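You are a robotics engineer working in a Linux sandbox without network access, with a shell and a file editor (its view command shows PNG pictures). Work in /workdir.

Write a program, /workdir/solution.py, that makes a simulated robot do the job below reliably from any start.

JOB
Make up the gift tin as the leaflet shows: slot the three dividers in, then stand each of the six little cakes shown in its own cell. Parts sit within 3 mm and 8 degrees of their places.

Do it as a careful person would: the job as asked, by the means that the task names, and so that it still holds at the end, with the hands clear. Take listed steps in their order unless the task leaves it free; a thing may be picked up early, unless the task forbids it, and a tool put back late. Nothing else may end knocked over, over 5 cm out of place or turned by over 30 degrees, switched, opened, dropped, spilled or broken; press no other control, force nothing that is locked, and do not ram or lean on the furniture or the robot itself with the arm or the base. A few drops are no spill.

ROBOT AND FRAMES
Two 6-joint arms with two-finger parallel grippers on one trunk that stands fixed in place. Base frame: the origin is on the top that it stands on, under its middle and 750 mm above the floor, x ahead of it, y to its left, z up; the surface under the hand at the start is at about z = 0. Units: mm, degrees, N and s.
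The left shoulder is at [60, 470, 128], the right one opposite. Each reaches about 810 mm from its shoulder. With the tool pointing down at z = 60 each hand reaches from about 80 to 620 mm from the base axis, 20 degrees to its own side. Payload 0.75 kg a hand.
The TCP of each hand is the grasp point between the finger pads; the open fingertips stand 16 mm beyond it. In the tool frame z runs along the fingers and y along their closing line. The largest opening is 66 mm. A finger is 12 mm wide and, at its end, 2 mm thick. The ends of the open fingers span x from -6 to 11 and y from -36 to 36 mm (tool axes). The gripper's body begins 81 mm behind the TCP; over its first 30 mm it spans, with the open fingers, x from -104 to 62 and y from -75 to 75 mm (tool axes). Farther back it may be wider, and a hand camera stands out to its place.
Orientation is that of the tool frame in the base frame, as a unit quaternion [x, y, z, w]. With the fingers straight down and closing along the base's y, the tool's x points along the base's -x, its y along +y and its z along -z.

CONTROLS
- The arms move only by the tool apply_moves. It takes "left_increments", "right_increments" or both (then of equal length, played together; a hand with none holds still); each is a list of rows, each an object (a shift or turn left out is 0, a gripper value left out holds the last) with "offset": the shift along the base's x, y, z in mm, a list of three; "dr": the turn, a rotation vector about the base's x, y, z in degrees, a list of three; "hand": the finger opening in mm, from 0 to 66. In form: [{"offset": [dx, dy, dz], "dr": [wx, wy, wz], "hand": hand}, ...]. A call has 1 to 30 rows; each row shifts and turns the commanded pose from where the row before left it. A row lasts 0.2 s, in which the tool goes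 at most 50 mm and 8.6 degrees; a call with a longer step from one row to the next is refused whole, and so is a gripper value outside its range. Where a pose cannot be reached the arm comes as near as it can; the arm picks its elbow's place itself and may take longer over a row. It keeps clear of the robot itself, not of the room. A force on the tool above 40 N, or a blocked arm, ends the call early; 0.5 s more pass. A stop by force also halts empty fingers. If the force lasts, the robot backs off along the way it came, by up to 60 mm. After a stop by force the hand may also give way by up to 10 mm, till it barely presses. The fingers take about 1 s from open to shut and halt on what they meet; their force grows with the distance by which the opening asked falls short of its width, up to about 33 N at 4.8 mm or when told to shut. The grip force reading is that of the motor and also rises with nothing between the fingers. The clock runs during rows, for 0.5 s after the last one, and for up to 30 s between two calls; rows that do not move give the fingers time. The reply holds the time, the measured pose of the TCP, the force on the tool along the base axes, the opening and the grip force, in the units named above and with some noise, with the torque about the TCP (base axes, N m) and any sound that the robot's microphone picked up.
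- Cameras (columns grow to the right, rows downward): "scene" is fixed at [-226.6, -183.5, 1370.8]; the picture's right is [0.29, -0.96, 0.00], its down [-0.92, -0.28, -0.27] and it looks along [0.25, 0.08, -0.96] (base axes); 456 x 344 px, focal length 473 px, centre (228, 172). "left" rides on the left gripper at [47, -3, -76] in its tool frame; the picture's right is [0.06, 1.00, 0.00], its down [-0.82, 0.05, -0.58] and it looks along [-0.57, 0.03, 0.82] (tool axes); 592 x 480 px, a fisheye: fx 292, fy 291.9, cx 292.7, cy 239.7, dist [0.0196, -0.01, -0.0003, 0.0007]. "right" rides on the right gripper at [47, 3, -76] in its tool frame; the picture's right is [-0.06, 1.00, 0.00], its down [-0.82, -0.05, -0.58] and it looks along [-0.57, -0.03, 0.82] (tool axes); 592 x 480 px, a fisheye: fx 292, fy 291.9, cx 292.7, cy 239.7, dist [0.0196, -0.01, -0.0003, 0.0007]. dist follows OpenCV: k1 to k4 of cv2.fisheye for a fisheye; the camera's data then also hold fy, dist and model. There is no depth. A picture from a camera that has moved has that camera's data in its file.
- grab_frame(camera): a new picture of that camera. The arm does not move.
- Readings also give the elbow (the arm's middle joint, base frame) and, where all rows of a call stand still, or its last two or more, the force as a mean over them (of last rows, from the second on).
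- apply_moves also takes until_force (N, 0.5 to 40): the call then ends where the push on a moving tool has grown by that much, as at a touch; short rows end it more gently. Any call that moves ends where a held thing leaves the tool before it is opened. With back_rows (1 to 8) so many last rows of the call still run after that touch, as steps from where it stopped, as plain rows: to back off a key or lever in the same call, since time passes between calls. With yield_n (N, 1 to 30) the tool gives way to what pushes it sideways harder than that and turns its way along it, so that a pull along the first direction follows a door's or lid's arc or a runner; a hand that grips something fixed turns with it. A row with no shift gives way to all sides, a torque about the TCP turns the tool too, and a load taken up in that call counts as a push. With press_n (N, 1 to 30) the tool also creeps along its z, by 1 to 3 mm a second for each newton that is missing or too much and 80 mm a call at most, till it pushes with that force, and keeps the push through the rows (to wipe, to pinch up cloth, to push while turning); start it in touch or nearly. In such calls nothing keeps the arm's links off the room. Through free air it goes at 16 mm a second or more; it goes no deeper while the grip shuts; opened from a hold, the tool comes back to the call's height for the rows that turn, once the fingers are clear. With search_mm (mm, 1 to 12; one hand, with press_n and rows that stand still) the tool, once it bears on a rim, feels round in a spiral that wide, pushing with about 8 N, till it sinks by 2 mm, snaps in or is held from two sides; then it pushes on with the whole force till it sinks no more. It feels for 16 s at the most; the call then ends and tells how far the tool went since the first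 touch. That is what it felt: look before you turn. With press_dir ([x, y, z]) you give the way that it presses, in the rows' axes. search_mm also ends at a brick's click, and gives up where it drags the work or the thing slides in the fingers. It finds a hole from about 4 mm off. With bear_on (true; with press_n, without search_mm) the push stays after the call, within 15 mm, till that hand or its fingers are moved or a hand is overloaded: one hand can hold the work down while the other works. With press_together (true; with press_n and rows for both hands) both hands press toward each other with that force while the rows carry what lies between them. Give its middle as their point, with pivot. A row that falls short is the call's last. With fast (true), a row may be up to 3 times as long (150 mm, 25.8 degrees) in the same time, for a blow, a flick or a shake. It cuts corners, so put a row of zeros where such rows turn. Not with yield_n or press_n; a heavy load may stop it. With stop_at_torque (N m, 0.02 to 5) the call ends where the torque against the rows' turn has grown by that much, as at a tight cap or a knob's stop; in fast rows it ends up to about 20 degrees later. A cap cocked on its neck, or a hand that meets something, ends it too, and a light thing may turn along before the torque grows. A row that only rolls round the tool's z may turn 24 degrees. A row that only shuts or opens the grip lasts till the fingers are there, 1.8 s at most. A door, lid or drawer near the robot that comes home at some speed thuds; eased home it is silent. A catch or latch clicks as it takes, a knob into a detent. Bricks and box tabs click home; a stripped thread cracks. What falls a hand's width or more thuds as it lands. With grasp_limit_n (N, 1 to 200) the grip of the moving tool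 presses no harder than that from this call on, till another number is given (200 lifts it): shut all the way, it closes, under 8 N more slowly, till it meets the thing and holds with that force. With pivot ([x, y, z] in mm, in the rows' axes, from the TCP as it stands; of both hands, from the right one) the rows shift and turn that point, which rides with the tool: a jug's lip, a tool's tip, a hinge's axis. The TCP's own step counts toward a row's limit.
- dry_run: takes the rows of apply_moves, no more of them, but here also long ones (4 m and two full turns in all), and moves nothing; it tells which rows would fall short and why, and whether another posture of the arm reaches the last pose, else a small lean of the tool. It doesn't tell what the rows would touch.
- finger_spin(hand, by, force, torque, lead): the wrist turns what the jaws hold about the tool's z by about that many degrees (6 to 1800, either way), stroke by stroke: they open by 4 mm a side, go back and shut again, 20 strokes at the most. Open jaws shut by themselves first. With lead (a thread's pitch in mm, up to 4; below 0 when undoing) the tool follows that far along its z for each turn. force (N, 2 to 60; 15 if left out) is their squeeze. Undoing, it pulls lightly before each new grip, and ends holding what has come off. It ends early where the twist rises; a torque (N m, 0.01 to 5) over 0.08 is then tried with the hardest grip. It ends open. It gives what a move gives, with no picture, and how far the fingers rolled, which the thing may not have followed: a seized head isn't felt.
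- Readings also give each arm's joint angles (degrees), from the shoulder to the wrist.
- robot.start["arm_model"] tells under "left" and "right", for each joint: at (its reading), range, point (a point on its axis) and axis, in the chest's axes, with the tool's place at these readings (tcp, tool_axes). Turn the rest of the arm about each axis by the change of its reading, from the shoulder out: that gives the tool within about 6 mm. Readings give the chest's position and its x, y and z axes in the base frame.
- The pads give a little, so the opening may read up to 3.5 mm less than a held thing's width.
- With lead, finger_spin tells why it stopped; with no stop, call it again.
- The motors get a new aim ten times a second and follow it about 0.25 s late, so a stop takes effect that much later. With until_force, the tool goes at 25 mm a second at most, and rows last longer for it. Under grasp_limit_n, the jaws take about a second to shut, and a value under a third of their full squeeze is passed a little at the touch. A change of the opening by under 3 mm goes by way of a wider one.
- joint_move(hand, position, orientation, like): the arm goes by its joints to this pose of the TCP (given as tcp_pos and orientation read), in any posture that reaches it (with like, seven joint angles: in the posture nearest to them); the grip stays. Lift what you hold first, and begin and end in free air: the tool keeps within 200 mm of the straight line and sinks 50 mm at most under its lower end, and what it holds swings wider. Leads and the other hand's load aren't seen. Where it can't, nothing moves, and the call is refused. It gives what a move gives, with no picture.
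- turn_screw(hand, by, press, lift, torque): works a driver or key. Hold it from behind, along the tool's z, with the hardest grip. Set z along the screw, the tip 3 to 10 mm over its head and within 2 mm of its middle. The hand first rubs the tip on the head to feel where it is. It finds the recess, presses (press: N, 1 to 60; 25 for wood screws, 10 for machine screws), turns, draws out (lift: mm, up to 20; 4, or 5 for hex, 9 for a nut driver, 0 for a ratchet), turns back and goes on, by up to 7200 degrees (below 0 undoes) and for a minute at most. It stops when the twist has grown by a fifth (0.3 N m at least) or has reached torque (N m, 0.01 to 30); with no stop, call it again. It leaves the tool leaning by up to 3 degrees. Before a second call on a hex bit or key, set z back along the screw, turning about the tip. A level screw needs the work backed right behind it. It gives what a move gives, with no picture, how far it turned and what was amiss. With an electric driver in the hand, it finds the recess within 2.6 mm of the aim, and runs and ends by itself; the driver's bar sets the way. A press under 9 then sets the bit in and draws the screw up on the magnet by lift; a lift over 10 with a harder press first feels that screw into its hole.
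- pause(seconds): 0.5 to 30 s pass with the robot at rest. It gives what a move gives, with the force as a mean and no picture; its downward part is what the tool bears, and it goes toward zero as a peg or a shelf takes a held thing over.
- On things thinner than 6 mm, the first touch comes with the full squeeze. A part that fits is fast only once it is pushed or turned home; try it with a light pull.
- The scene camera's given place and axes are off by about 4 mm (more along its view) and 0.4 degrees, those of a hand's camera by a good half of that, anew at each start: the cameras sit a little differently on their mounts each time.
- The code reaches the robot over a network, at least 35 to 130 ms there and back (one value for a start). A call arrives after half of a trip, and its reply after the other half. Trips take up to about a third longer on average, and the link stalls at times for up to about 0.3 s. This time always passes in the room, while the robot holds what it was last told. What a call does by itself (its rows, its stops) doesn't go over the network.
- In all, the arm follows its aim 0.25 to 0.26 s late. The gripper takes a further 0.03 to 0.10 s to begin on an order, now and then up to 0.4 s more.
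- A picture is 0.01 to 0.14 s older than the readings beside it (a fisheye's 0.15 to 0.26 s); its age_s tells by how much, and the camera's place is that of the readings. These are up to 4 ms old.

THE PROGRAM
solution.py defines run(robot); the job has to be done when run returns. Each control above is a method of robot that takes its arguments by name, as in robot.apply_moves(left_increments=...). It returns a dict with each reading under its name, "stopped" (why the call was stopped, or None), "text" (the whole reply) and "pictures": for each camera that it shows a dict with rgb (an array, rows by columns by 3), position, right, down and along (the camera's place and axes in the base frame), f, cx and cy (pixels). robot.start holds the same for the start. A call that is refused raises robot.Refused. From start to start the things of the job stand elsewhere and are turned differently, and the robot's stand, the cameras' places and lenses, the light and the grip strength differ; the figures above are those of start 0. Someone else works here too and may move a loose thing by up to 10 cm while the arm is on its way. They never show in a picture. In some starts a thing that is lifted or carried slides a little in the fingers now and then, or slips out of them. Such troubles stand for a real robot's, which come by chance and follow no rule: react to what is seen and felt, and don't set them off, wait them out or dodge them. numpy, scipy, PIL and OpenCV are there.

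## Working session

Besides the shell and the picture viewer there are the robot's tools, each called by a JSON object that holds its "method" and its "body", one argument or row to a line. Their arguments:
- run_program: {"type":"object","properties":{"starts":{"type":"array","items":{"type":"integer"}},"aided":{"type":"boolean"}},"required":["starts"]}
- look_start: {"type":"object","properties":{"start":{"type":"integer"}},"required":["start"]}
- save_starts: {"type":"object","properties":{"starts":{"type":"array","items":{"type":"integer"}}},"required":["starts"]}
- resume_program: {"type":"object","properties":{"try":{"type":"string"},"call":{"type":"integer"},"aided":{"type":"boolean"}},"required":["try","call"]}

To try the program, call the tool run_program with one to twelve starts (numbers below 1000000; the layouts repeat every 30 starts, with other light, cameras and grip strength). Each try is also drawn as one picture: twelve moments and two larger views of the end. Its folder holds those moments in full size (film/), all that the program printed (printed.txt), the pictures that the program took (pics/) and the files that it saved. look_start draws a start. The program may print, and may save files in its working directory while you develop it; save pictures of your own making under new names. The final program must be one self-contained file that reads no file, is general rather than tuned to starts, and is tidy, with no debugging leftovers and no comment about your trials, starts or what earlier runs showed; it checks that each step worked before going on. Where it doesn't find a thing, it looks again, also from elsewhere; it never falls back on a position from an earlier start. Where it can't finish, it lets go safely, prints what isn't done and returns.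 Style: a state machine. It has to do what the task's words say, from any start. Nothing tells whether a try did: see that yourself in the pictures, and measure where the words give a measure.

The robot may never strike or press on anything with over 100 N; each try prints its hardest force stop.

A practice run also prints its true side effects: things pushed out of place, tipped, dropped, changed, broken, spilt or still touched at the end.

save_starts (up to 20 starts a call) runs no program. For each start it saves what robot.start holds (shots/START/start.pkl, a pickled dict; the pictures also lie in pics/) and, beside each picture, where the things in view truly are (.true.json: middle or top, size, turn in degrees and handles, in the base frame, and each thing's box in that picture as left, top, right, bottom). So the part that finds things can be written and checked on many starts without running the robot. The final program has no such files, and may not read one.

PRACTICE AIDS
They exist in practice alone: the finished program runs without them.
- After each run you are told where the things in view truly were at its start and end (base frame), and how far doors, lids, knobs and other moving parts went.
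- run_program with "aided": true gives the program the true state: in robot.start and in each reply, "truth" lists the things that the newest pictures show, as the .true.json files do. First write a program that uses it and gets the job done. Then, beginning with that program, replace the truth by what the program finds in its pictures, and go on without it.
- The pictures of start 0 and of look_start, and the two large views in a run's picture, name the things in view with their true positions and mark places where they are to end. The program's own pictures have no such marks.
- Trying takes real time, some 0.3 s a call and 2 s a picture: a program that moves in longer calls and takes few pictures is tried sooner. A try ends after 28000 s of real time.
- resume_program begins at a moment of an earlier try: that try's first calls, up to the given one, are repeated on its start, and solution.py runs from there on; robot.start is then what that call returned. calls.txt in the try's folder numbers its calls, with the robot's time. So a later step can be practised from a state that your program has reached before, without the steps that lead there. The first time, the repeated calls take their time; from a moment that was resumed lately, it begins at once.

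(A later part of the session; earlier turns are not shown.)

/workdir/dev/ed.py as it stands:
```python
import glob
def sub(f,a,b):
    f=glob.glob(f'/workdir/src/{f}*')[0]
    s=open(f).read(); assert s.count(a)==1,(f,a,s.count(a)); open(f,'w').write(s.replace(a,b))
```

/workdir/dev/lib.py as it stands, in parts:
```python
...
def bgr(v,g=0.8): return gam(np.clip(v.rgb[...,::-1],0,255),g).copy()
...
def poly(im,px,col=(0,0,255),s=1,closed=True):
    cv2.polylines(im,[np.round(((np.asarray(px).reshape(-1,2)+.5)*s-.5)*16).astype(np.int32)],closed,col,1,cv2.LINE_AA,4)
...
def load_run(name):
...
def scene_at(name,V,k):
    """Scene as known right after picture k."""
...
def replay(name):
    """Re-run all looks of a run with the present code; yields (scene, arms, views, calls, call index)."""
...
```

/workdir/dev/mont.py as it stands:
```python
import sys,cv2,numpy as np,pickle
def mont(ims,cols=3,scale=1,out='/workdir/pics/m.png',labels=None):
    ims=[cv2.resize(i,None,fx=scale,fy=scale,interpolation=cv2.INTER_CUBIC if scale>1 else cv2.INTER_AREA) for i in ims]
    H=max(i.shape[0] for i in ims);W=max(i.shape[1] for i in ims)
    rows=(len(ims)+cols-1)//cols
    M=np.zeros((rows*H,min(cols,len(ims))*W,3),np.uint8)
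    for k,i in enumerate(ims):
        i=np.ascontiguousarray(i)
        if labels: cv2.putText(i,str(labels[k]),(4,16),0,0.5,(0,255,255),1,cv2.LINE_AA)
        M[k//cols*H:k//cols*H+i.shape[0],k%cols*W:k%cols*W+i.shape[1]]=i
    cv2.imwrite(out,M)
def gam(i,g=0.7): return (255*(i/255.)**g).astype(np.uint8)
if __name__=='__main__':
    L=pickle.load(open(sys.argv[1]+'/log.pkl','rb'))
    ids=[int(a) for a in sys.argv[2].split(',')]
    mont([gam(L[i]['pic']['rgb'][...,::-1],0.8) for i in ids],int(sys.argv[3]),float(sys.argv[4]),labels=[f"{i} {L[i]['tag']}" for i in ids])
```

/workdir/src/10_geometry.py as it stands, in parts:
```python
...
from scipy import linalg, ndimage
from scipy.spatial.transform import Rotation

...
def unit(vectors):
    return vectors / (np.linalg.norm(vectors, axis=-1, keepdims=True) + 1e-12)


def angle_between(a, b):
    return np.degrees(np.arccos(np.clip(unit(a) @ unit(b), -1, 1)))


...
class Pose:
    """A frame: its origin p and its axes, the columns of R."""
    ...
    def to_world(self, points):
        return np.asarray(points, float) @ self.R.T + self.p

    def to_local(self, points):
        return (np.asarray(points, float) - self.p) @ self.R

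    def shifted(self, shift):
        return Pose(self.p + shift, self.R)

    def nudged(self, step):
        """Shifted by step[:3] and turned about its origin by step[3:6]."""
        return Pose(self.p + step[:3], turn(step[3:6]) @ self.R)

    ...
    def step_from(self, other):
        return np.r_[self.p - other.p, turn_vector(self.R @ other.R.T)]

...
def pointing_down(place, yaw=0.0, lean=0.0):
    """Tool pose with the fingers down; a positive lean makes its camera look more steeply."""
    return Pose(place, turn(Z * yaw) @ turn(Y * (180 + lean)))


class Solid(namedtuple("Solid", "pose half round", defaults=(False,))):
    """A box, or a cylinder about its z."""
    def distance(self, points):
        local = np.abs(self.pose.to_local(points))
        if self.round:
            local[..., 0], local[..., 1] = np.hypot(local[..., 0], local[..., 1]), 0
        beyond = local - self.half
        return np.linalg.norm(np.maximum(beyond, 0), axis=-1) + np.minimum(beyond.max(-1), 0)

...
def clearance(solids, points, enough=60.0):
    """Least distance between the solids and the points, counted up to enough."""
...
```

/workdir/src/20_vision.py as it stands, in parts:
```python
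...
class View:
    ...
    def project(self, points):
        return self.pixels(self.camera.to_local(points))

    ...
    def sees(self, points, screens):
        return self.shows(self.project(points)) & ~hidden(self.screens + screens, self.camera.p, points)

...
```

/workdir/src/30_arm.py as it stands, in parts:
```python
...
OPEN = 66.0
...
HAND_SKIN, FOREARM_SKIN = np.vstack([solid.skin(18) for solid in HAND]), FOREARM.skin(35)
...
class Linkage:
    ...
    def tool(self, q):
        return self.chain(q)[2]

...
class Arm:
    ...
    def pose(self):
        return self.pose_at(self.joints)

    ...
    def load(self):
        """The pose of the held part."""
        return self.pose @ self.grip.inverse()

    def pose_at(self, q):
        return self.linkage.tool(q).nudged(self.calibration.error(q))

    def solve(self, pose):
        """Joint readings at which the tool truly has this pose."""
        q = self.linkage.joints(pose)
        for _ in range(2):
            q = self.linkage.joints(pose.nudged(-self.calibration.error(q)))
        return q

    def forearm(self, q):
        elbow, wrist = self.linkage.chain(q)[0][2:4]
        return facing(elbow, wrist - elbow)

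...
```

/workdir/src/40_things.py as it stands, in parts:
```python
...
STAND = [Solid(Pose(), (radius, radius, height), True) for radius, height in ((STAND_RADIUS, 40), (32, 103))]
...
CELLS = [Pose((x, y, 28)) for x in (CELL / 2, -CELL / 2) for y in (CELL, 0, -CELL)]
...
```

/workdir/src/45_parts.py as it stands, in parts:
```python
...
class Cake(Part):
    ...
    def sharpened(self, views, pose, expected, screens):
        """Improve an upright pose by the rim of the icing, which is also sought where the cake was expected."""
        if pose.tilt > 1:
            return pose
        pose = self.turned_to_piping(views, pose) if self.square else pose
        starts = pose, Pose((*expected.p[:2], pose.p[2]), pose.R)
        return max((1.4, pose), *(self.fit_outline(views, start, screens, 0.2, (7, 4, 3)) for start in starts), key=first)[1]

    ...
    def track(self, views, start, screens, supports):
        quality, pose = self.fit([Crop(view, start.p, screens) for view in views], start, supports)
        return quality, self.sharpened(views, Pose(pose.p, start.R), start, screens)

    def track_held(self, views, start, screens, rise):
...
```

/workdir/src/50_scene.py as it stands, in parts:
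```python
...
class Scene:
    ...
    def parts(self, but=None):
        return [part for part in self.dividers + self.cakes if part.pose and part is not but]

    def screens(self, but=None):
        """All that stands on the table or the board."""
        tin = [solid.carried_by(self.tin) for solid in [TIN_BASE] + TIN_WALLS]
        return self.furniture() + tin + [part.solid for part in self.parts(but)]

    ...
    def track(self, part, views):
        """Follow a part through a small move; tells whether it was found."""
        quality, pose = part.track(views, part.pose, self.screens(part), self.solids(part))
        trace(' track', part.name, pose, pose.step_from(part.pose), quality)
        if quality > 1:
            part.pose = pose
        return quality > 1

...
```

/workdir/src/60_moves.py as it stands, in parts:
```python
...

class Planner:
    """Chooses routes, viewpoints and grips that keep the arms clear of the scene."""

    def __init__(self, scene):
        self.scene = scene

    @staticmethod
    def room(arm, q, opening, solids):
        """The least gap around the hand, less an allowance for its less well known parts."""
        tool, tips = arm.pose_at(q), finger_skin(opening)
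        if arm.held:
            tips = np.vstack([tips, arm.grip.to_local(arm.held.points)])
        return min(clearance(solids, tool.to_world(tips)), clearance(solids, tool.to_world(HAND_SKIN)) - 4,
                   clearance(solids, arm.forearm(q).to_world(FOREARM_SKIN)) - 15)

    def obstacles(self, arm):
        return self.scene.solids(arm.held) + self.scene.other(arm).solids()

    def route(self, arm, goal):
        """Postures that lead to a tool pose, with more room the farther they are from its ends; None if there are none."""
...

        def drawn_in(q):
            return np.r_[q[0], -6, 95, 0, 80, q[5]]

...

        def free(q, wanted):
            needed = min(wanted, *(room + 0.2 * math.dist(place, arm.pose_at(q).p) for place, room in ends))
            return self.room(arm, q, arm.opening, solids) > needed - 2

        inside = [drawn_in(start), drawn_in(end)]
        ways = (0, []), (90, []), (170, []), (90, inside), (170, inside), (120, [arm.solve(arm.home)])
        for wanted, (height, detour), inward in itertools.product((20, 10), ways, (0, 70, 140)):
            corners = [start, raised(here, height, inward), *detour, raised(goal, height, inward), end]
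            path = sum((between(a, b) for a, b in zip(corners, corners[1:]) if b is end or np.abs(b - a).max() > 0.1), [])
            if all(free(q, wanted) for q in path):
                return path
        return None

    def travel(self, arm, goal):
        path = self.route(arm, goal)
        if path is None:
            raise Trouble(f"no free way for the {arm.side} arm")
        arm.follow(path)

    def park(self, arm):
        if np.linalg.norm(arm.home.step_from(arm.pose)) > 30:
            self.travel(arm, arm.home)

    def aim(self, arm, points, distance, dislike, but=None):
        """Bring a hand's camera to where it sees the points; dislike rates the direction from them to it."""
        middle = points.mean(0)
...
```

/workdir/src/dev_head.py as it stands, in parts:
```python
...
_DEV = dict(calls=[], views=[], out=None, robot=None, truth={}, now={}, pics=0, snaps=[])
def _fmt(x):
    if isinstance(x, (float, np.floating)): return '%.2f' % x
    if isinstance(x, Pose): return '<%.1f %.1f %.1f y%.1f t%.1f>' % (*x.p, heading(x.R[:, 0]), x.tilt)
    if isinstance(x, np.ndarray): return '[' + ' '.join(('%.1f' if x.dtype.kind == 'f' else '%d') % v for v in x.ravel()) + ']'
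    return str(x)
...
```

View /workdir/start0/pics/000_scene.png

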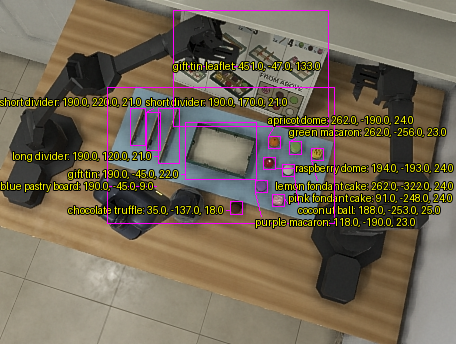

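```bash
cd /workdir && cat > dev/e.py <<'E'
from ed import sub
sub('40',"ARM_BASE = [Solid(Pose(), (radius, radius, height), True) for radius, height in ((110, 20), (65, 160))]",
"ARM_BASE = [Solid(Pose(X * -50), (165, 115, 90)), Solid(Pose(), (62, 62, 190), True)]")
sub('60','''        """The least gap around the hand, less an allowance for its less well known parts."""
''','''        """The least gap around the hand, less an allowance for its less well known parts.

        The robot itself also keeps its fingers off the stand, going by its readings and as if they were wide open.
        """
''')
sub('60','''clearance(solids, arm.forearm(q).to_world(FOREARM_SKIN)) - 15)''','''clearance(solids, arm.forearm(q).to_world(FOREARM_SKIN)) - 15,
                   clearance(STAND, arm.linkage.tool(q).to_world(finger_skin(OPEN))) - 14)''')
sub('30','''def finger_skin(opening):''','''@functools.cache
def finger_skin(opening):''')
E
cd dev && python e.py; cd ..; grep -n "TROUBLE\|PLAN\|GRIP" runs/024_start3/trace.txt | tail -22; python dev/report.py 024_start3
```

```text
683:[285 p81] STATE CHOOSE_GRIP raspberry dome
685:[285 p81] PLAN right <-65.9 -70.4 27.9 y-165.0 t165.0> 52 <158.0 7.0 39.9 y-135.1 t165.0> <158.0 7.0 28.0 y29.9 t0.0>
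691:[291 p82] GRIP 32.20 3.20 [-0.6 0.9 0.2 0.1 0.0 0.1]
764:[317 p89] STATE CHOOSE_GRIP coconut ball
766:[317 p89] PLAN right <15.3 -80.8 25.7 y-163.4 t125.0> 39 <86.7 -221.4 35.1 y-90.0 t145.0> <86.7 -230.6 27.5 y-86.6 t19.1>
770:[321 p90] TROUBLE the coconut ball is no longer where it was
804:[330 p93] STATE CHOOSE_GRIP coconut ball
806:[330 p93] PLAN right <14.3 -80.6 25.6 y-165.6 t125.0> 39 <194.6 -186.1 35.1 y-150.0 t145.0> <186.7 -190.6 27.4 y-147.3 t18.4>
810:[334 p94] TROUBLE the coconut ball is no longer where it was
840:[343 p97] STATE CHOOSE_GRIP coconut ball
842:[343 p97] PLAN right <14.4 -80.5 25.6 y-165.0 t125.0> 39 <194.6 -186.1 35.1 y-150.0 t145.0> <186.7 -190.6 27.4 y-147.3 t18.2>
846:[347 p98] TROUBLE the coconut ball is no longer where it was
871:[354 p100] STATE CHOOSE_GRIP coconut ball
873:[354 p100] PLAN right <29.5 -78.7 25.5 y177.1 t155.0> 39 <190.5 -184.0 33.8 y-120.0 t155.0> <186.7 -190.6 24.7 y62.0 t102.9>
885:[367 p101] GRIP 32.30 4.40 [1.7 3.7 -0.9 0.6 -0.3 -0.7]
919:[381 p104] STATE CHOOSE_GRIP coconut ball
921:[381 p104] PLAN right <182.9 -197.7 32.1 y45.8 t145.0> 52 <193.3 -214.5 36.4 y-30.0 t125.0> <186.7 -210.6 27.3 y144.3 t17.3>
925:[393 p105] GRIP 32.60 4.80 [0.2 -1.0 -0.4 -0.2 0.3 -0.5]
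927:[394 p105] TROUBLE no free way for the right arm
930:[395 p105] TROUBLE no free way for the right arm
933:[396 p105] TROUBLE no free way for the right arm
942:[406 p106] TROUBLE no free way for the right arm
024_start3 picks 13 [406 p106] real 981.14 cpu 229.30 tin +1 -3 +0° err 1.1 1.1 1.8 1.1 1.8 141.1/t101
     [321 p90] TROUBLE the coconut ball is no longer where it was
     [334 p94] TROUBLE the coconut ball is no longer where it was
     [347 p98] TROUBLE the coconut ball is no longer where it was
     [394 p105] TROUBLE no free way for the right arm
     [395 p105] TROUBLE no free way for the right arm
     [396 p105] TROUBLE no free way for the right arm
     [406 p106] TROUBLE no free way for the right arm
```

```bash
cd /workdir && sed -n '745,775p;870,945p' runs/024_start3/trace.txt | cut -c1-220
```

```text
[312 p87] STATE FIND coconut ball
[313 p87]  aim right [19.8 -78.4 16.3] 2.66 <13.4 -103.6 103.9 y-105.0 t175.0> True
[315 p88] look r [-0.3 -0.1 0.0 0.5 0.3 0.4 -0.1 0.1 -0.1] [47 60] [69 101]
[315 p88]   outline [-0.9 -1.2 -0.0 -0.0 -0.6 -0.8] [49] [116]
[315 p88]   outline [-0.4 -1.5 -0.0 0.0 -0.7 -0.9] [49] [116]
[315 p88]   cake coconut ball 1 0.828/0 0.817/43 0.589/101 0.885/97 0.938/103 0.845/114
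[315 p88]  locate coconut ball <19.8 -78.4 16.3 y0.2 t97.6> -> <22.5 -78.2 16.7 y-0.8 t103.0> 1.34
[315 p88]  aim right [22.5 -78.2 16.7] 4.23 <87.0 -78.6 97.9 y180.0 t155.0> True
[317 p89] look r [-0.1 0.0 0.0 0.4 0.1 -0.1 0.0 0.0 -0.0] [35 101] [59 129]
[317 p89]   outline [-0.6 -0.2 -0.1 -0.0 1.6 -3.3] [41 34] [116 108]
[317 p89]   outline [-1.4 -0.8 -0.1 -0.0 0.6 -2.1] [9 56] [116 108]
[317 p89]   cake coconut ball 2 0.773/0 0.927/101 0.361/85 0.925/100 0.960/102 0.934/103
[317 p89]  locate coconut ball <22.5 -78.2 16.7 y-0.8 t103.0> -> <22.6 -78.6 16.6 y0.5 t101.9> 1.37
[317 p89]   outline [-0.7 -0.3 -0.0 0.0 -3.1 -0.8] [97] [125]
[317 p89]   outline [-0.1 -0.9 -0.0 0.0 -3.0 -0.9] [96] [125]
[317 p89]   cake purple macaron 1 0.959/0 0.925/32 0.851/57 0.847/79 0.912/63 0.829/75
[317 p89]  locate purple macaron <115.1 -134.4 23.9 y-0.0 t0.0> -> <115.0 -135.4 23.8 y0.0 t0.0> 1.37
[317 p89] STATE CHECK_FIT coconut ball
[317 p89] MISFIT coconut ball 138.51 <-135.6 -25.9 -11.4 y0.4 t101.9>
[317 p89] STATE CHOOSE_GRIP coconut ball
[317 p89]  choose coconut ball 16.72 1859
[317 p89] PLAN right <15.3 -80.8 25.7 y-163.4 t125.0> 39 <86.7 -221.4 35.1 y-90.0 t145.0> <86.7 -230.6 27.5 y-86.6 t19.1>
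[317 p89] STATE PICK coconut ball
[321 p90] look r [-0.0 0.2 0.0 0.9 -1.3 -1.2 -0.2 0.1 -0.3] [38 16] [50 66]
[321 p90]  track coconut ball <49.3 -73.7 17.5 y0.5 t101.9> [26.6 4.9 0.9 0.0 0.0 0.0] 1.04
[321 p90] TROUBLE the coconut ball is no longer where it was
[321 p90] STATE RECOVER coconut ball
[324 p90] STATE FIND coconut ball
[324 p90]  aim right [49.3 -73.7 17.5] 2.74 <43.7 -84.2 120.5 y-120.0 t160.0> True
[326 p91] look r [-0.9 -0.3 -0.2 -0.3 0.2 -0.1 -0.1 -0.0 0.1] [70 146] [78 211]
[326 p91]   outline [0.4 1.8 0.0 0.0 0.0 0.2] [3] [114]
[354 p100] MISFIT coconut ball 138.15 <-135.3 -25.5 -11.6 y-1.0 t102.9>
[354 p100] STATE CHOOSE_GRIP coconut ball
[354 p100]  choose coconut ball 21.92 1651
[354 p100] PLAN right <29.5 -78.7 25.5 y177.1 t155.0> 39 <190.5 -184.0 33.8 y-120.0 t155.0> <186.7 -190.6 24.7 y62.0 t102.9>
[354 p100] STATE PICK coconut ball
[358 p101] look r [-0.1 -0.1 -0.0 0.1 0.1 0.1 0.0 -0.0 -0.0] [0 40] [7 46]
[358 p101]  track coconut ball <22.0 -78.6 16.7 y-0.9 t102.9> [0.1 -0.2 0.3 0.0 0.0 0.0] 1.39
[359 p101] TEXT right hand out of reach, approached as far as the arm can: row 6 (row 6: the arm would meet the robot's body; short by 5.0 mm and 0.0 degrees)
[360 p101] TEXT right hand out of reach, approached as far as the arm can: row 2 (row 2: the arm would meet the robot's body; short by 4.0 mm and 0.0 degrees)
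[361 p101] TEXT right hand out of reach, approached as far as the arm can: row 4 (row 4: the arm would meet the robot's body; short by 4.0 mm and 1.0 degrees)
[362 p101] TEXT right hand out of reach, approached as far as the arm can: row 4 (row 4: the arm would meet the robot's body; short by 5.0 mm and 1.0 degrees)
[363 p101] TEXT right hand out of reach, approached as far as the arm can: row 1 (row 1: the arm would meet the robot's body; short by 5.0 mm and 1.0 degrees)
[364 p101] TEXT right hand out of reach, approached as far as the arm can: row 1 (row 1: the arm would meet the robot's body; short by 5.0 mm and 1.0 degrees)
[365 p101] TEXT right hand out of reach, approached as far as the arm can: row 1 (row 1: the arm would meet the robot's body; short by 5.0 mm and 1.0 degrees)
[366 p101] TEXT right hand out of reach, approached as far as the arm can: row 1 (row 1: the arm would meet the robot's body; short by 5.0 mm and 1.0 degrees)
[367 p101] GRIP 32.30 4.40 [1.7 3.7 -0.9 0.6 -0.3 -0.7]
[367 p101] STATE CARRY coconut ball
[369 p101] STATE SET_DOWN coconut ball
[370 p102]    TRUE coconut ball [187 -197 65] 158 99
[370 p102] look r [0.2 -0.1 0.0 -0.7 0.4 0.3 -0.0 -0.0 0.1] [42 31] [47 55]
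[370 p102] HELD coconut ball 32.30
[370 p102]   outline [1.7 1.8 0.0 -0.0 -0.2 1.1] [45] [82]
[370 p102]  track coconut ball <184.5 -190.4 66.5 y61.5 t102.9> [1.7 1.8 0.0 0.0 0.0 0.0] 1.83
[374 p102] SEATED [1.4 0.6 -0.1 0.4 -0.2 -0.0] 41.88
[374 p102] STATE RELEASE coconut ball
[377 p102] STATE FIND coconut ball
[377 p102]  aim right [186.7 -190.6 24.7] 2.34 <168.6 -209.3 112.3 y-135.0 t175.0> True
[379 p103]    TRUE coconut ball [192 -197 24] 156 99
[379 p103] look r [0.4 0.1 0.2 0.3 0.5 0.2 0.1 -0.1 -0.0] [87 88] [106 114]
[379 p103]   outline [-1.6 -2.2 -0.0 -0.0 -1.0 -2.5] [70] [106]
[379 p103]   outline [0.5 -3.4 -0.0 -0.0 -1.7 -2.0] [68] [106]
[379 p103]   cake coconut ball 1 0.869/0 0.879/60 0.734/99 0.599/94 0.937/108 0.954/108
[379 p103]  locate coconut ball <186.7 -190.6 24.7 y62.0 t102.9> -> <189.8 -190.1 24.7 y80.6 t108.2> 1.36
[379 p103]  aim right [189.8 -190.1 24.7] 2.80 <182.7 -165.1 112.3 y105.0 t175.0> True
[381 p104] look r [0.2 -0.0 0.1 -0.1 0.2 0.2 0.0 -0.1 0.1] [60 15] [60 19]
[381 p104]   outline [-1.2 -1.2 -0.2 0.0 -1.6 0.4] [66 24] [111 113]
[381 p104]   outline [-2.1 -2.3 -0.2 -0.0 -0.8 -0.9] [31 50] [110 114]
[381 p104]   cake coconut ball 2 0.810/0 0.785/5 0.687/95 0.709/41 0.936/99 0.944/99
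[381 p104]  locate coconut ball <189.8 -190.1 24.7 y80.6 t108.2> -> <189.3 -191.2 24.4 y83.2 t98.7> 1.35
[381 p104]   outline [0.2 0.3 -0.1 -0.0 -1.0 0.6] [91 105] [125 126]
[381 p104]   outline [0.8 -0.5 -0.1 -0.0 -1.3 0.9] [92 105] [125 126]
[381 p104]   cake purple macaron 2 0.948/0 0.918/2 0.773/91 0.859/62 0.807/72 0.843/65
[381 p104]  locate purple macaron <113.8 -134.9 23.7 y-0.0 t0.0> -> <114.6 -135.4 24.0 y-0.0 t0.0> 1.35
[381 p104]   outline [-0.4 0.0 0.1 0.0 -1.8 -1.0] [98 105] [113 113]
[381 p104]   outline [0.3 -0.7 0.1 0.0 -1.8 -1.0] [98 105] [113 113]
[381 p104]   cake apricot dome 2 0.957/0 0.876/6 0.726/66 0.787/71 0.874/68 0.776/92
[381 p104]  locate apricot dome <259.0 -135.1 23.8 y-0.0 t0.0> -> <259.3 -135.8 23.8 y0.0 t0.0> 1.37
[381 p104] STATE CHECK_FIT coconut ball
[381 p104] MISFIT coconut ball 141.90 <30.1 -138.6 -3.6 y82.7 t98.7>
[381 p104] STATE CHOOSE_GRIP coconut ball
[381 p104]  choose coconut ball 15.25 2040
[381 p104] PLAN right <182.9 -197.7 32.1 y45.8 t145.0> 52 <193.3 -214.5 36.4 y-30.0 t125.0> <186.7 -210.6 27.3 y144.3 t17.3>
[381 p104] STATE PICK coconut ball
[388 p105] look r [0.1 0.1 -0.1 0.3 0.6 0.4 -0.0 -0.3 0.2] [35 54] [42 92]
[388 p105]  track coconut ball <189.3 -191.2 24.2 y83.2 t98.7> [0.0 -0.0 -0.2 0.0 0.0 0.0] 1.35
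[393 p105] GRIP 32.60 4.80 [0.2 -1.0 -0.4 -0.2 0.3 -0.5]
[393 p105] STATE CARRY coconut ball
[394 p105] TROUBLE no free way for the right arm
[394 p105] STATE RECOVER coconut ball
[394 p105] STATE CARRY coconut ball
[395 p105] TROUBLE no free way for the right arm
[395 p105] STATE RECOVER coconut ball
[395 p105] STATE CARRY coconut ball
[396 p105] TROUBLE no free way for the right arm
[396 p105] STATE GIVE_UP coconut ball
[399 p106]    TRUE coconut ball [192 -195 69] 157 103
[399 p106] look r [0.1 0.0 -0.1 0.1 0.0 0.2 0.1 -0.0 0.0] [31 79] [41 149]
[399 p106] HELD coconut ball 32.60
[399 p106]   outline [0.5 0.1 0.0 -0.0 -0.0 0.2] [41] [81]
[399 p106]  track coconut ball <190.2 -189.4 69.7 y83.0 t99.1> [0.5 0.1 0.0 0.0 0.0 0.0] 1.69
[403 p106] SEATED [-0.8 1.4 -0.8 0.3 -0.0 0.5] 45.28
[406 p106] STATE FINISH coconut ball
[406 p106] TROUBLE no free way for the right arm
[406 p106] real 981.14 cpu 229.30
```

```bash
cd /workdir && cat > dev/t_trk.py <<'E'
"""run:k:name ... show the tracking pictures"""
exec(open('/workdir/dev/lib.py').read())
_DEV['out']=sys.stdout
ims=[]
for a in sys.argv[1:]:
    run,k,name=a.split(':');k=int(k);calls,V=load_run(run);sc=scene_at(run,V,k);p=[q for n,q in sc.by.items() if n.startswith(name)][0];v=V[k]
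    im=bgr(v);im[v.usable==0]//=2
    pts=p.pose.to_world(p.points);print(p.name,'seen',v.sees(pts,sc.screens(p)).mean())
    poly(im,cv2.convexHull(v.project(pts).astype(np.float32)),(0,255,0))
    sc.track(p,[v]);poly(im,cv2.convexHull(v.project(p.pose.to_world(p.points)).astype(np.float32)))
    ims.append(im)
cv2.imwrite('pics/m.png',np.vstack([np.hstack(ims[i:i+3]+[ims[0]*0]*(3-len(ims[i:i+3]))) for i in range(0,len(ims),3)]))
E
grep -B1 "no longer" runs/024_start{14,20}/trace.txt | cut -c1-200
```

```text
runs/024_start14/trace.txt-[178 p54]  track pink fondant <128.3 -217.5 24.0 y15.7 t97.8> [4.0 7.0 -0.2 0.0 0.0 0.0] 1.20
runs/024_start14/trace.txt:[178 p54] TROUBLE the pink fondant is no longer where it was
--
runs/024_start14/trace.txt-[219 p60]  track pink fondant <129.3 -216.0 24.3 y55.8 t96.9> [2.3 3.4 0.2 0.0 0.0 0.0] 1.25
runs/024_start14/trace.txt:[219 p60] TROUBLE the pink fondant is no longer where it was
--
runs/024_start14/trace.txt-[238 p63]  track pink fondant <124.0 -224.6 24.8 y2.3 t99.4> [0.0 0.0 1.1 0.0 0.0 0.0] 0.00
runs/024_start14/trace.txt:[238 p63] TROUBLE the pink fondant is no longer where it was
--
runs/024_start20/trace.txt-[378 p100]  track coconut ball <346.1 -324.5 23.5 y0.0 t0.0> [2.6 1.4 -0.7 0.0 0.0 0.0] -0.00
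runs/024_start20/trace.txt:[378 p100] TROUBLE the coconut ball is no longer where it was
```

```bash
cd /workdir && python dev/t_trk.py 024_start3:90:coco 024_start3:105:coco 024_start14:54:pink 024_start14:60:pink 024_start14:63:pink 024_start20:100:coco
```

```text
coconut ball seen 1.0
[0 p0]  track coconut ball <49.3 -73.7 17.5 y0.5 t101.9> [26.6 4.9 0.9 0.0 0.0 0.0] 1.04
coconut ball seen 1.0
[0 p0]  track coconut ball <189.3 -191.2 24.2 y83.2 t98.7> [0.0 -0.0 -0.2 0.0 0.0 0.0] 1.35
pink fondant seen 1.0
[0 p0]  track pink fondant <128.3 -217.6 24.1 y15.7 t97.8> [4.0 7.0 -0.2 0.0 0.0 0.0] 1.20
pink fondant seen 0.8489583333333334
[0 p0]  track pink fondant <129.3 -216.0 24.3 y55.8 t96.9> [2.3 3.4 0.2 0.0 0.0 0.0] 1.25
pink fondant seen 0.0
[0 p0]  track pink fondant <124.0 -224.6 24.8 y2.3 t99.4> [0.0 0.0 1.1 0.0 0.0 0.0] 0.00
coconut ball seen 1.0
[0 p0]   outline [0.0 0.0 0.0 0.0 0.0 0.0] [0] [106]
[0 p0]   outline [0.0 0.0 0.0 0.0 0.0 0.0] [0] [106]
[0 p0]  track coconut ball <346.1 -324.5 23.5 y0.0 t0.0> [2.6 1.4 -0.7 0.0 0.0 0.0] -0.00
```

View /workdir/pics/m.png

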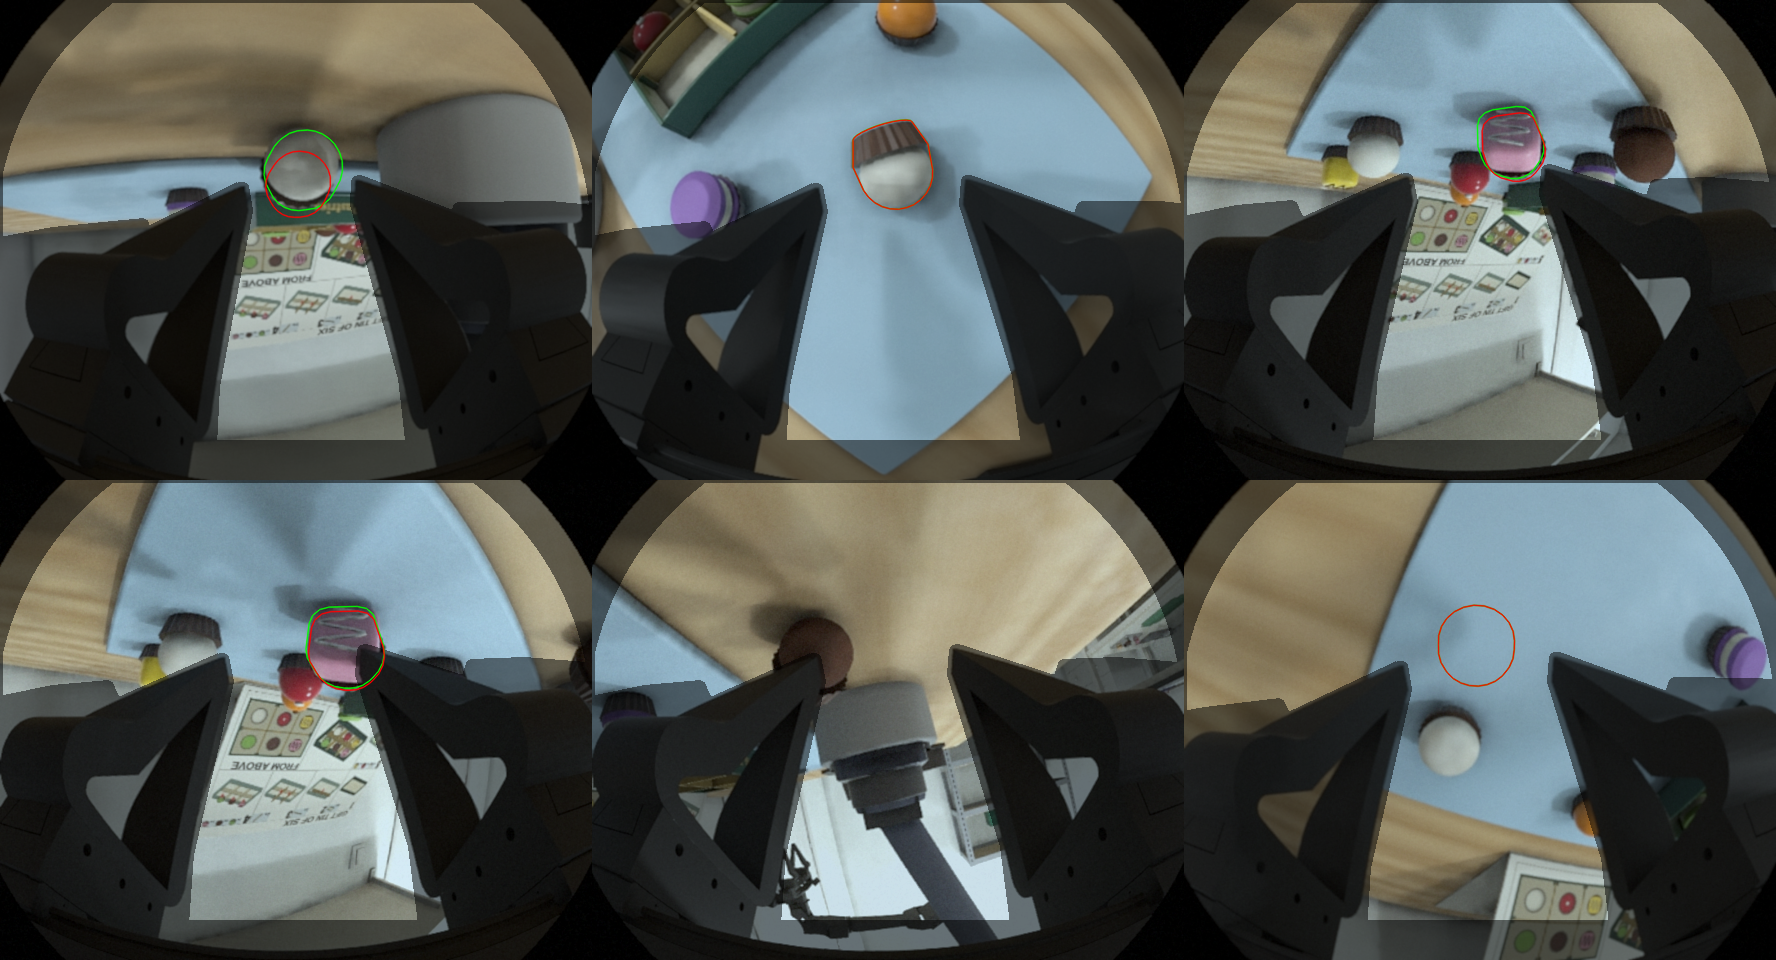

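```bash
cd /workdir && cat > dev/e.py <<'E'
from ed import sub
sub('45','''        return quality, self.sharpened(views, Pose(pose.p, start.R), start, screens)
''','''        sight = start.p - views[0].camera.p
        if angle_between(sight, -Z) > 56:  # a low view tells little of the distance
            across = unit(np.cross(sight, Z))
            return quality / 0.8, start.shifted(across * (across @ (pose.p - start.p)))
        return quality, self.sharpened(views, Pose(pose.p, start.R), start, screens)
''')
E
cd dev && python e.py; cd ..
cat >> dev/lib.py <<'E'
def state_at(name,call):
    """Scene and arms as they were after that call (calibration replayed)."""
    calls,_=pickle.load(open(glob.glob('/workdir/runs/'+name)[0]+'/calls.pkl','rb'))
    last=max(i for i,c in enumerate(calls[:call+1]) if c[0]=='grab_frame')
    for sc,arms,views,calls,i in replay(name):
        if i+len(arms)-1>=last: break
    sc.arms[0].readings.update([c for c in calls[:call+1] if c[0]!='grab_frame' and isinstance(c[2],dict)][-1][2])
    for c,cell in zip(('pink fondant','chocolate truffle','green macaron','lemon fondant','raspberry dome','coconut ball'),CELLS): sc.by[c].place=cell
    return sc
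def why_room(arm,q,opening,solids):
    t=arm.pose_at(q);P=dict(tips=t.to_world(finger_skin(opening)),hand=t.to_world(HAND_SKIN),fore=arm.forearm(q).to_world(FOREARM_SKIN))
    if arm.held: P['load']=t.to_world(arm.grip.to_local(arm.held.points))
    d,k,s=min(((s.distance(p).min()-dict(hand=4,fore=15).get(k,0),k,s) for k,p in P.items() for s in solids),key=first)
    return '%.0f %s %s %s'%(d,k,_fmt(s.pose.p),tuple(np.round(s.half).astype(int).tolist()))
E
cat > dev/a4.py <<'E'
exec(open('/workdir/dev/lib.py').read())
sc=state_at('024_start3',394);pl=Planner(sc);arm=sc.arms[1]
so=pl.obstacles(arm)
print(_fmt(arm.joints),_fmt(arm.pose),why_room(arm,arm.joints,33,so))
goal=pointing_down((193,-214,77),150,-55);print(_fmt(goal),_fmt(arm.solve(goal)),why_room(arm,arm.solve(goal),33,so))
for g in goal,arm.home:
    print(bool(pl.route(arm,g)))
    for q in np.linspace(arm.joints,arm.solve(g),12): print(_fmt(q),_fmt(arm.pose_at(q)),why_room(arm,q,33,so))
E
time python dev/a4.py
```

```text
[75.9 -18.9 149.5 -41.6 23.8 -111.5] <182.9 -198.4 73.9 y46.2 t145.1> 19 fore [-0.0 -690.0 -0.0] (1500, 100, 1500)
<193.0 -214.0 77.0 y-30.0 t125.0> [30.5 11.1 126.1 50.0 79.8 -142.2] 20 tips [189.3 -191.2 24.4] (17, 17, 16)
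False
[75.9 -18.9 149.5 -41.6 23.8 -111.5] <182.9 -198.4 73.9 y46.2 t145.1> 19 fore [-0.0 -690.0 -0.0] (1500, 100, 1500)
[71.8 -16.2 147.4 -33.3 28.9 -114.3] <198.9 -216.7 61.8 y36.8 t151.1> 7 tips [189.3 -191.2 24.4] (17, 17, 16)
[67.6 -13.4 145.3 -24.9 34.0 -117.1] <207.6 -235.3 50.3 y28.0 t157.7> 9 tips [189.3 -191.2 24.4] (17, 17, 16)
[63.5 -10.7 143.1 -16.6 39.1 -119.9] <209.4 -251.9 40.2 y19.7 t164.7> 15 tips [186.8 9.4 0.0] (130, 320, 8)
[59.4 -8.0 141.0 -8.3 44.2 -122.6] <205.6 -264.8 32.3 y11.9 t171.7> 7 tips [186.8 9.4 0.0] (130, 320, 8)
[55.3 -5.3 138.9 0.1 49.3 -125.4] <198.0 -272.4 27.4 y4.4 t175.2> 2 tips [186.8 9.4 0.0] (130, 320, 8)
[51.1 -2.5 136.8 8.4 54.4 -128.2] <188.7 -274.1 25.9 y-2.8 t169.3> -1 tips [186.8 9.4 0.0] (130, 320, 8)
[47.0 0.2 134.6 16.7 59.5 -131.0] <180.2 -269.7 28.4 y-9.5 t161.1> 1 tips [186.8 9.4 0.0] (130, 320, 8)
[42.9 2.9 132.5 25.1 64.6 -133.8] <174.6 -259.9 34.9 y-15.9 t152.4> 7 tips [186.8 9.4 0.0] (130, 320, 8)
[38.7 5.7 130.4 33.4 69.6 -136.6] <173.9 -246.0 45.3 y-21.7 t143.4> 13 tips [189.3 -191.2 24.4] (17, 17, 16)
[34.6 8.4 128.3 41.7 74.7 -139.4] <179.8 -230.0 59.5 y-26.6 t134.3> 4 tips [189.3 -191.2 24.4] (17, 17, 16)
[30.5 11.1 126.1 50.0 79.8 -142.2] <193.0 -214.0 77.0 y-30.0 t125.0> 20 tips [189.3 -191.2 24.4] (17, 17, 16)
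True
[75.9 -18.9 149.5 -41.6 23.8 -111.5] <182.9 -198.4 73.9 y46.2 t145.1> 19 fore [-0.0 -690.0 -0.0] (1500, 100, 1500)
[69.5 -19.3 147.1 -37.5 28.9 -100.7] <216.6 -216.9 82.6 y21.4 t146.3> 16 fore [-0.0 -690.0 -0.0] (1500, 100, 1500)
[63.2 -19.7 144.7 -33.5 33.9 -89.8] <244.9 -239.6 90.9 y-2.2 t148.1> 15 fore [-0.0 -690.0 -0.0] (1500, 100, 1500)
[56.8 -20.2 142.3 -29.4 39.0 -79.0] <267.2 -265.2 99.1 y-24.5 t150.3> 16 fore [-0.0 -690.0 -0.0] (1500, 100, 1500)
[50.4 -20.6 139.9 -25.3 44.0 -68.2] <283.7 -292.0 107.1 y-45.5 t152.9> 17 fore [-0.0 -690.0 -0.0] (1500, 100, 1500)
[44.0 -21.0 137.5 -21.3 49.1 -57.4] <294.8 -318.7 115.3 y-65.7 t155.9> 20 fore [-0.0 -690.0 -0.0] (1500, 100, 1500)
[37.7 -21.4 135.1 -17.2 54.1 -46.6] <301.2 -344.3 123.9 y-85.3 t159.3> 25 fore [-0.0 -690.0 -0.0] (1500, 100, 1500)
[31.3 -21.8 132.6 -13.2 59.2 -35.7] <303.7 -367.8 133.0 y-104.7 t163.0> 30 fore [-0.0 -690.0 -0.0] (1500, 100, 1500)
[24.9 -22.3 130.2 -9.1 64.3 -24.9] <303.1 -388.9 143.1 y-124.0 t166.9> 37 fore [-0.0 -690.0 -0.0] (1500, 100, 1500)
[18.5 -22.7 127.8 -5.0 69.3 -14.1] <300.2 -407.4 154.1 y-143.1 t171.1> 45 fore [-0.0 -690.0 -0.0] (1500, 100, 1500)
[12.2 -23.1 125.4 -1.0 74.4 -3.3] <295.6 -423.4 166.4 y-161.8 t175.5> 54 fore [-0.0 -690.0 -0.0] (1500, 100, 1500)
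[5.8 -23.5 123.0 3.1 79.4 7.5] <290.0 -437.2 180.0 y180.0 t180.0> 63 fore [-0.0 -690.0 -0.0] (1500, 100, 1500)
real	0m15.972s
user	0m22.935s
sys	0m0.225s
```

```bash
cd /workdir && cat > dev/e.py <<'E'
from ed import sub
s=open('/workdir/src/60_moves.py').read()
a=s.index("        def drawn_in(q):");b=s.index("    def travel(")
sub('60',s[a:b],'''        def free(q, wanted):
            needed = min(wanted, *(room + 0.2 * math.dist(place, arm.pose_at(q).p) for place, room in ends))
            return self.room(arm, q, arm.opening, solids) > needed - 2

        @functools.cache
        def leg(a, b, wanted):
            path = list(np.linspace(stops[a], stops[b], int(rows[a, b]) + 2)[1:])
            return path if all(free(q, wanted) for q in path) else None

        halfway = here.nudged(goal.step_from(here) / 2)
        stops = [start, end, arm.solve(arm.home)] + [np.r_[q[0], -6, 95, 0, 80, q[5]] for q in (start, end)]
        stops += itertools.starmap(raised, itertools.product((here, halfway, goal), (90, 170), (0, 70, 140, -70)))
        places = [arm.linkage.tool(q).p for q in stops]
        rows = np.maximum(cdist(places, places) / 28, cdist(stops, stops, "chebyshev") / 7)
        for wanted in (20, 10):
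            usable = [free(q, wanted) for q in stops]
            costs = (rows + 2) * np.outer(usable, usable)
            while legs := shortest_way(costs):
                blocked = next((pair for pair in legs if not leg(*pair, wanted)), None)
                if not blocked:
                    return sum((leg(*pair, wanted) for pair in legs), [])
                costs[blocked] = 0
        return None

''')
sub('60','''class Planner:''','''def shortest_way(costs):
    """The legs from stop 0 to stop 1; a leg that costs nothing is closed."""
    before = dijkstra(costs, indices=0, return_predecessors=True)[1]
    way = [1]
    while before[way[0]] >= 0:
        way.insert(0, before[way[0]])
    return list(zip(way, way[1:]))


class Planner:''')
sub('10','''from scipy.spatial.transform''','''from scipy.sparse.csgraph import dijkstra
from scipy.spatial.distance import cdist
from scipy.spatial.transform''')
E
cd dev && python e.py; cd ..
cat > dev/a4.py <<'E'
exec(open('/workdir/dev/lib.py').read())
for call in 394,406:
  sc=state_at('024_start3',call);pl=Planner(sc);arm=sc.arms[1]
  so=pl.obstacles(arm)
  goal=pointing_down((193,-214,77),150,-55)
  for g in goal,arm.home:
    t=time.time();P=pl.route(arm,g);print(P and len(P),time.time()-t)
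    for q in P[::3]: print(_fmt(q),_fmt(arm.pose_at(q)),why_room(arm,q,33,so))
E
time python dev/a4.py
```

```text
14 0.17865800857543945
[73.3 -18.6 146.6 -35.2 28.6 -114.7] <196.9 -204.3 79.8 y39.6 t147.5> 21 fore [-0.0 -690.0 -0.0] (1500, 100, 1500)
[65.5 -17.5 137.8 -15.9 42.8 -124.2] <214.9 -221.2 96.7 y23.0 t158.6> 27 fore [-0.0 -690.0 -0.0] (1500, 100, 1500)
[57.7 -16.5 129.0 3.3 57.1 -133.8] <206.0 -222.7 122.6 y12.7 t171.0> 34 fore [-0.0 -690.0 -0.0] (1500, 100, 1500)
[49.9 -15.5 120.3 22.6 71.3 -143.3] <188.0 -206.2 170.0 y10.8 t161.2> 42 fore [-0.0 -690.0 -0.0] (1500, 100, 1500)
[35.3 4.5 124.7 43.2 77.7 -142.5] <188.8 -213.2 93.7 y-15.4 t134.8> 37 tips [189.3 -191.2 24.4] (17, 17, 16)
21 0.18747615814208984
[72.0 -18.4 147.4 -39.1 26.8 -104.9] <205.0 -205.6 79.3 y31.0 t145.8> 21 fore [-0.0 -690.0 -0.0] (1500, 100, 1500)
[60.4 -17.0 141.0 -31.7 35.9 -85.0] <261.9 -237.5 95.0 y-12.1 t149.1> 29 fore [-0.0 -690.0 -0.0] (1500, 100, 1500)
[48.8 -15.6 134.6 -24.2 45.0 -65.1] <303.3 -279.1 110.0 y-51.0 t153.9> 38 fore [-0.0 -690.0 -0.0] (1500, 100, 1500)
[37.2 -14.2 128.2 -16.8 54.0 -45.2] <330.3 -323.2 125.6 y-87.3 t159.8> 48 fore [-0.0 -690.0 -0.0] (1500, 100, 1500)
[25.5 -12.8 121.9 -9.3 63.1 -25.3] <346.4 -365.0 143.1 y-122.7 t166.8> 58 fore [-0.0 -690.0 -0.0] (1500, 100, 1500)
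[13.9 -11.4 115.5 -1.9 72.1 -5.4] <354.9 -403.4 163.9 y-157.6 t174.5> 37 hand [643.8 82.0 0.0] (100, 1500, 1000)
[6.0 -14.8 115.1 3.1 78.6 7.8] <335.0 -430.9 181.8 y180.0 t180.0> 44 hand [643.8 82.0 0.0] (100, 1500, 1000)
15 0.20801854133605957
[76.6 -19.3 148.4 -38.2 29.0 -108.9] <184.5 -207.1 75.6 y39.6 t147.1> -10 tips [189.6 -189.6 69.5] (17, 17, 16)
[68.8 -14.4 135.4 -17.9 42.8 -119.3] <210.1 -201.5 95.8 y22.7 t158.0> -1 tips [189.6 -189.6 69.5] (17, 17, 16)
[60.9 -9.6 122.4 2.3 56.6 -129.8] <212.8 -183.1 122.7 y12.4 t170.7> 26 tips [189.6 -189.6 69.5] (17, 17, 16)
[53.1 -4.8 109.3 22.6 70.4 -140.3] <210.2 -149.5 170.0 y10.9 t161.0> 64 tips [189.6 -189.6 69.5] (17, 17, 16)
[39.5 4.8 119.4 39.1 76.1 -141.4] <200.5 -194.0 99.6 y-8.9 t141.1> 0 tips [189.6 -189.6 69.5] (17, 17, 16)
26 0.4128720760345459
[79.2 -19.2 146.3 -40.0 30.5 -105.4] <179.7 -193.2 87.7 y38.9 t145.2> -5 tips [189.6 -189.6 69.5] (17, 17, 16)
[79.2 -14.3 127.1 -25.0 49.1 -105.4] <187.0 -154.3 144.2 y19.8 t151.1> 40 tips [189.6 -189.6 69.5] (17, 17, 16)
[79.2 -9.3 107.8 -10.0 67.6 -105.4] <161.6 -123.3 201.0 y8.6 t162.4> 76 fore [0.0 0.0 660.0] (1500, 1500, 100)
[74.9 -7.0 96.6 0.2 80.0 -98.7] <156.4 -121.2 240.3 y-4.7 t170.5> 78 fore [0.0 0.0 660.0] (1500, 1500, 100)
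[61.9 -10.1 101.6 0.7 79.9 -78.8] <218.7 -171.2 230.7 y-37.4 t172.3> 72 fore [-0.0 -690.0 -0.0] (1500, 100, 1500)
[49.0 -13.2 106.5 1.3 79.8 -58.9] <263.9 -231.1 220.2 y-70.2 t174.1> 56 fore [-0.0 -690.0 -0.0] (1500, 100, 1500)
[36.0 -16.3 111.5 1.8 79.7 -39.0] <291.2 -295.5 208.8 y-103.1 t175.9> 47 fore [-0.0 -690.0 -0.0] (1500, 100, 1500)
[23.1 -19.4 116.4 2.4 79.6 -19.0] <301.2 -359.5 196.8 y-136.0 t177.6> 47 fore [-0.0 -690.0 -0.0] (1500, 100, 1500)
[10.1 -22.5 121.4 2.9 79.5 0.9] <295.2 -419.0 184.3 y-169.0 t179.4> 58 fore [-0.0 -690.0 -0.0] (1500, 100, 1500)
real	0m30.528s
user	0m44.889s
sys	0m0.231s
```

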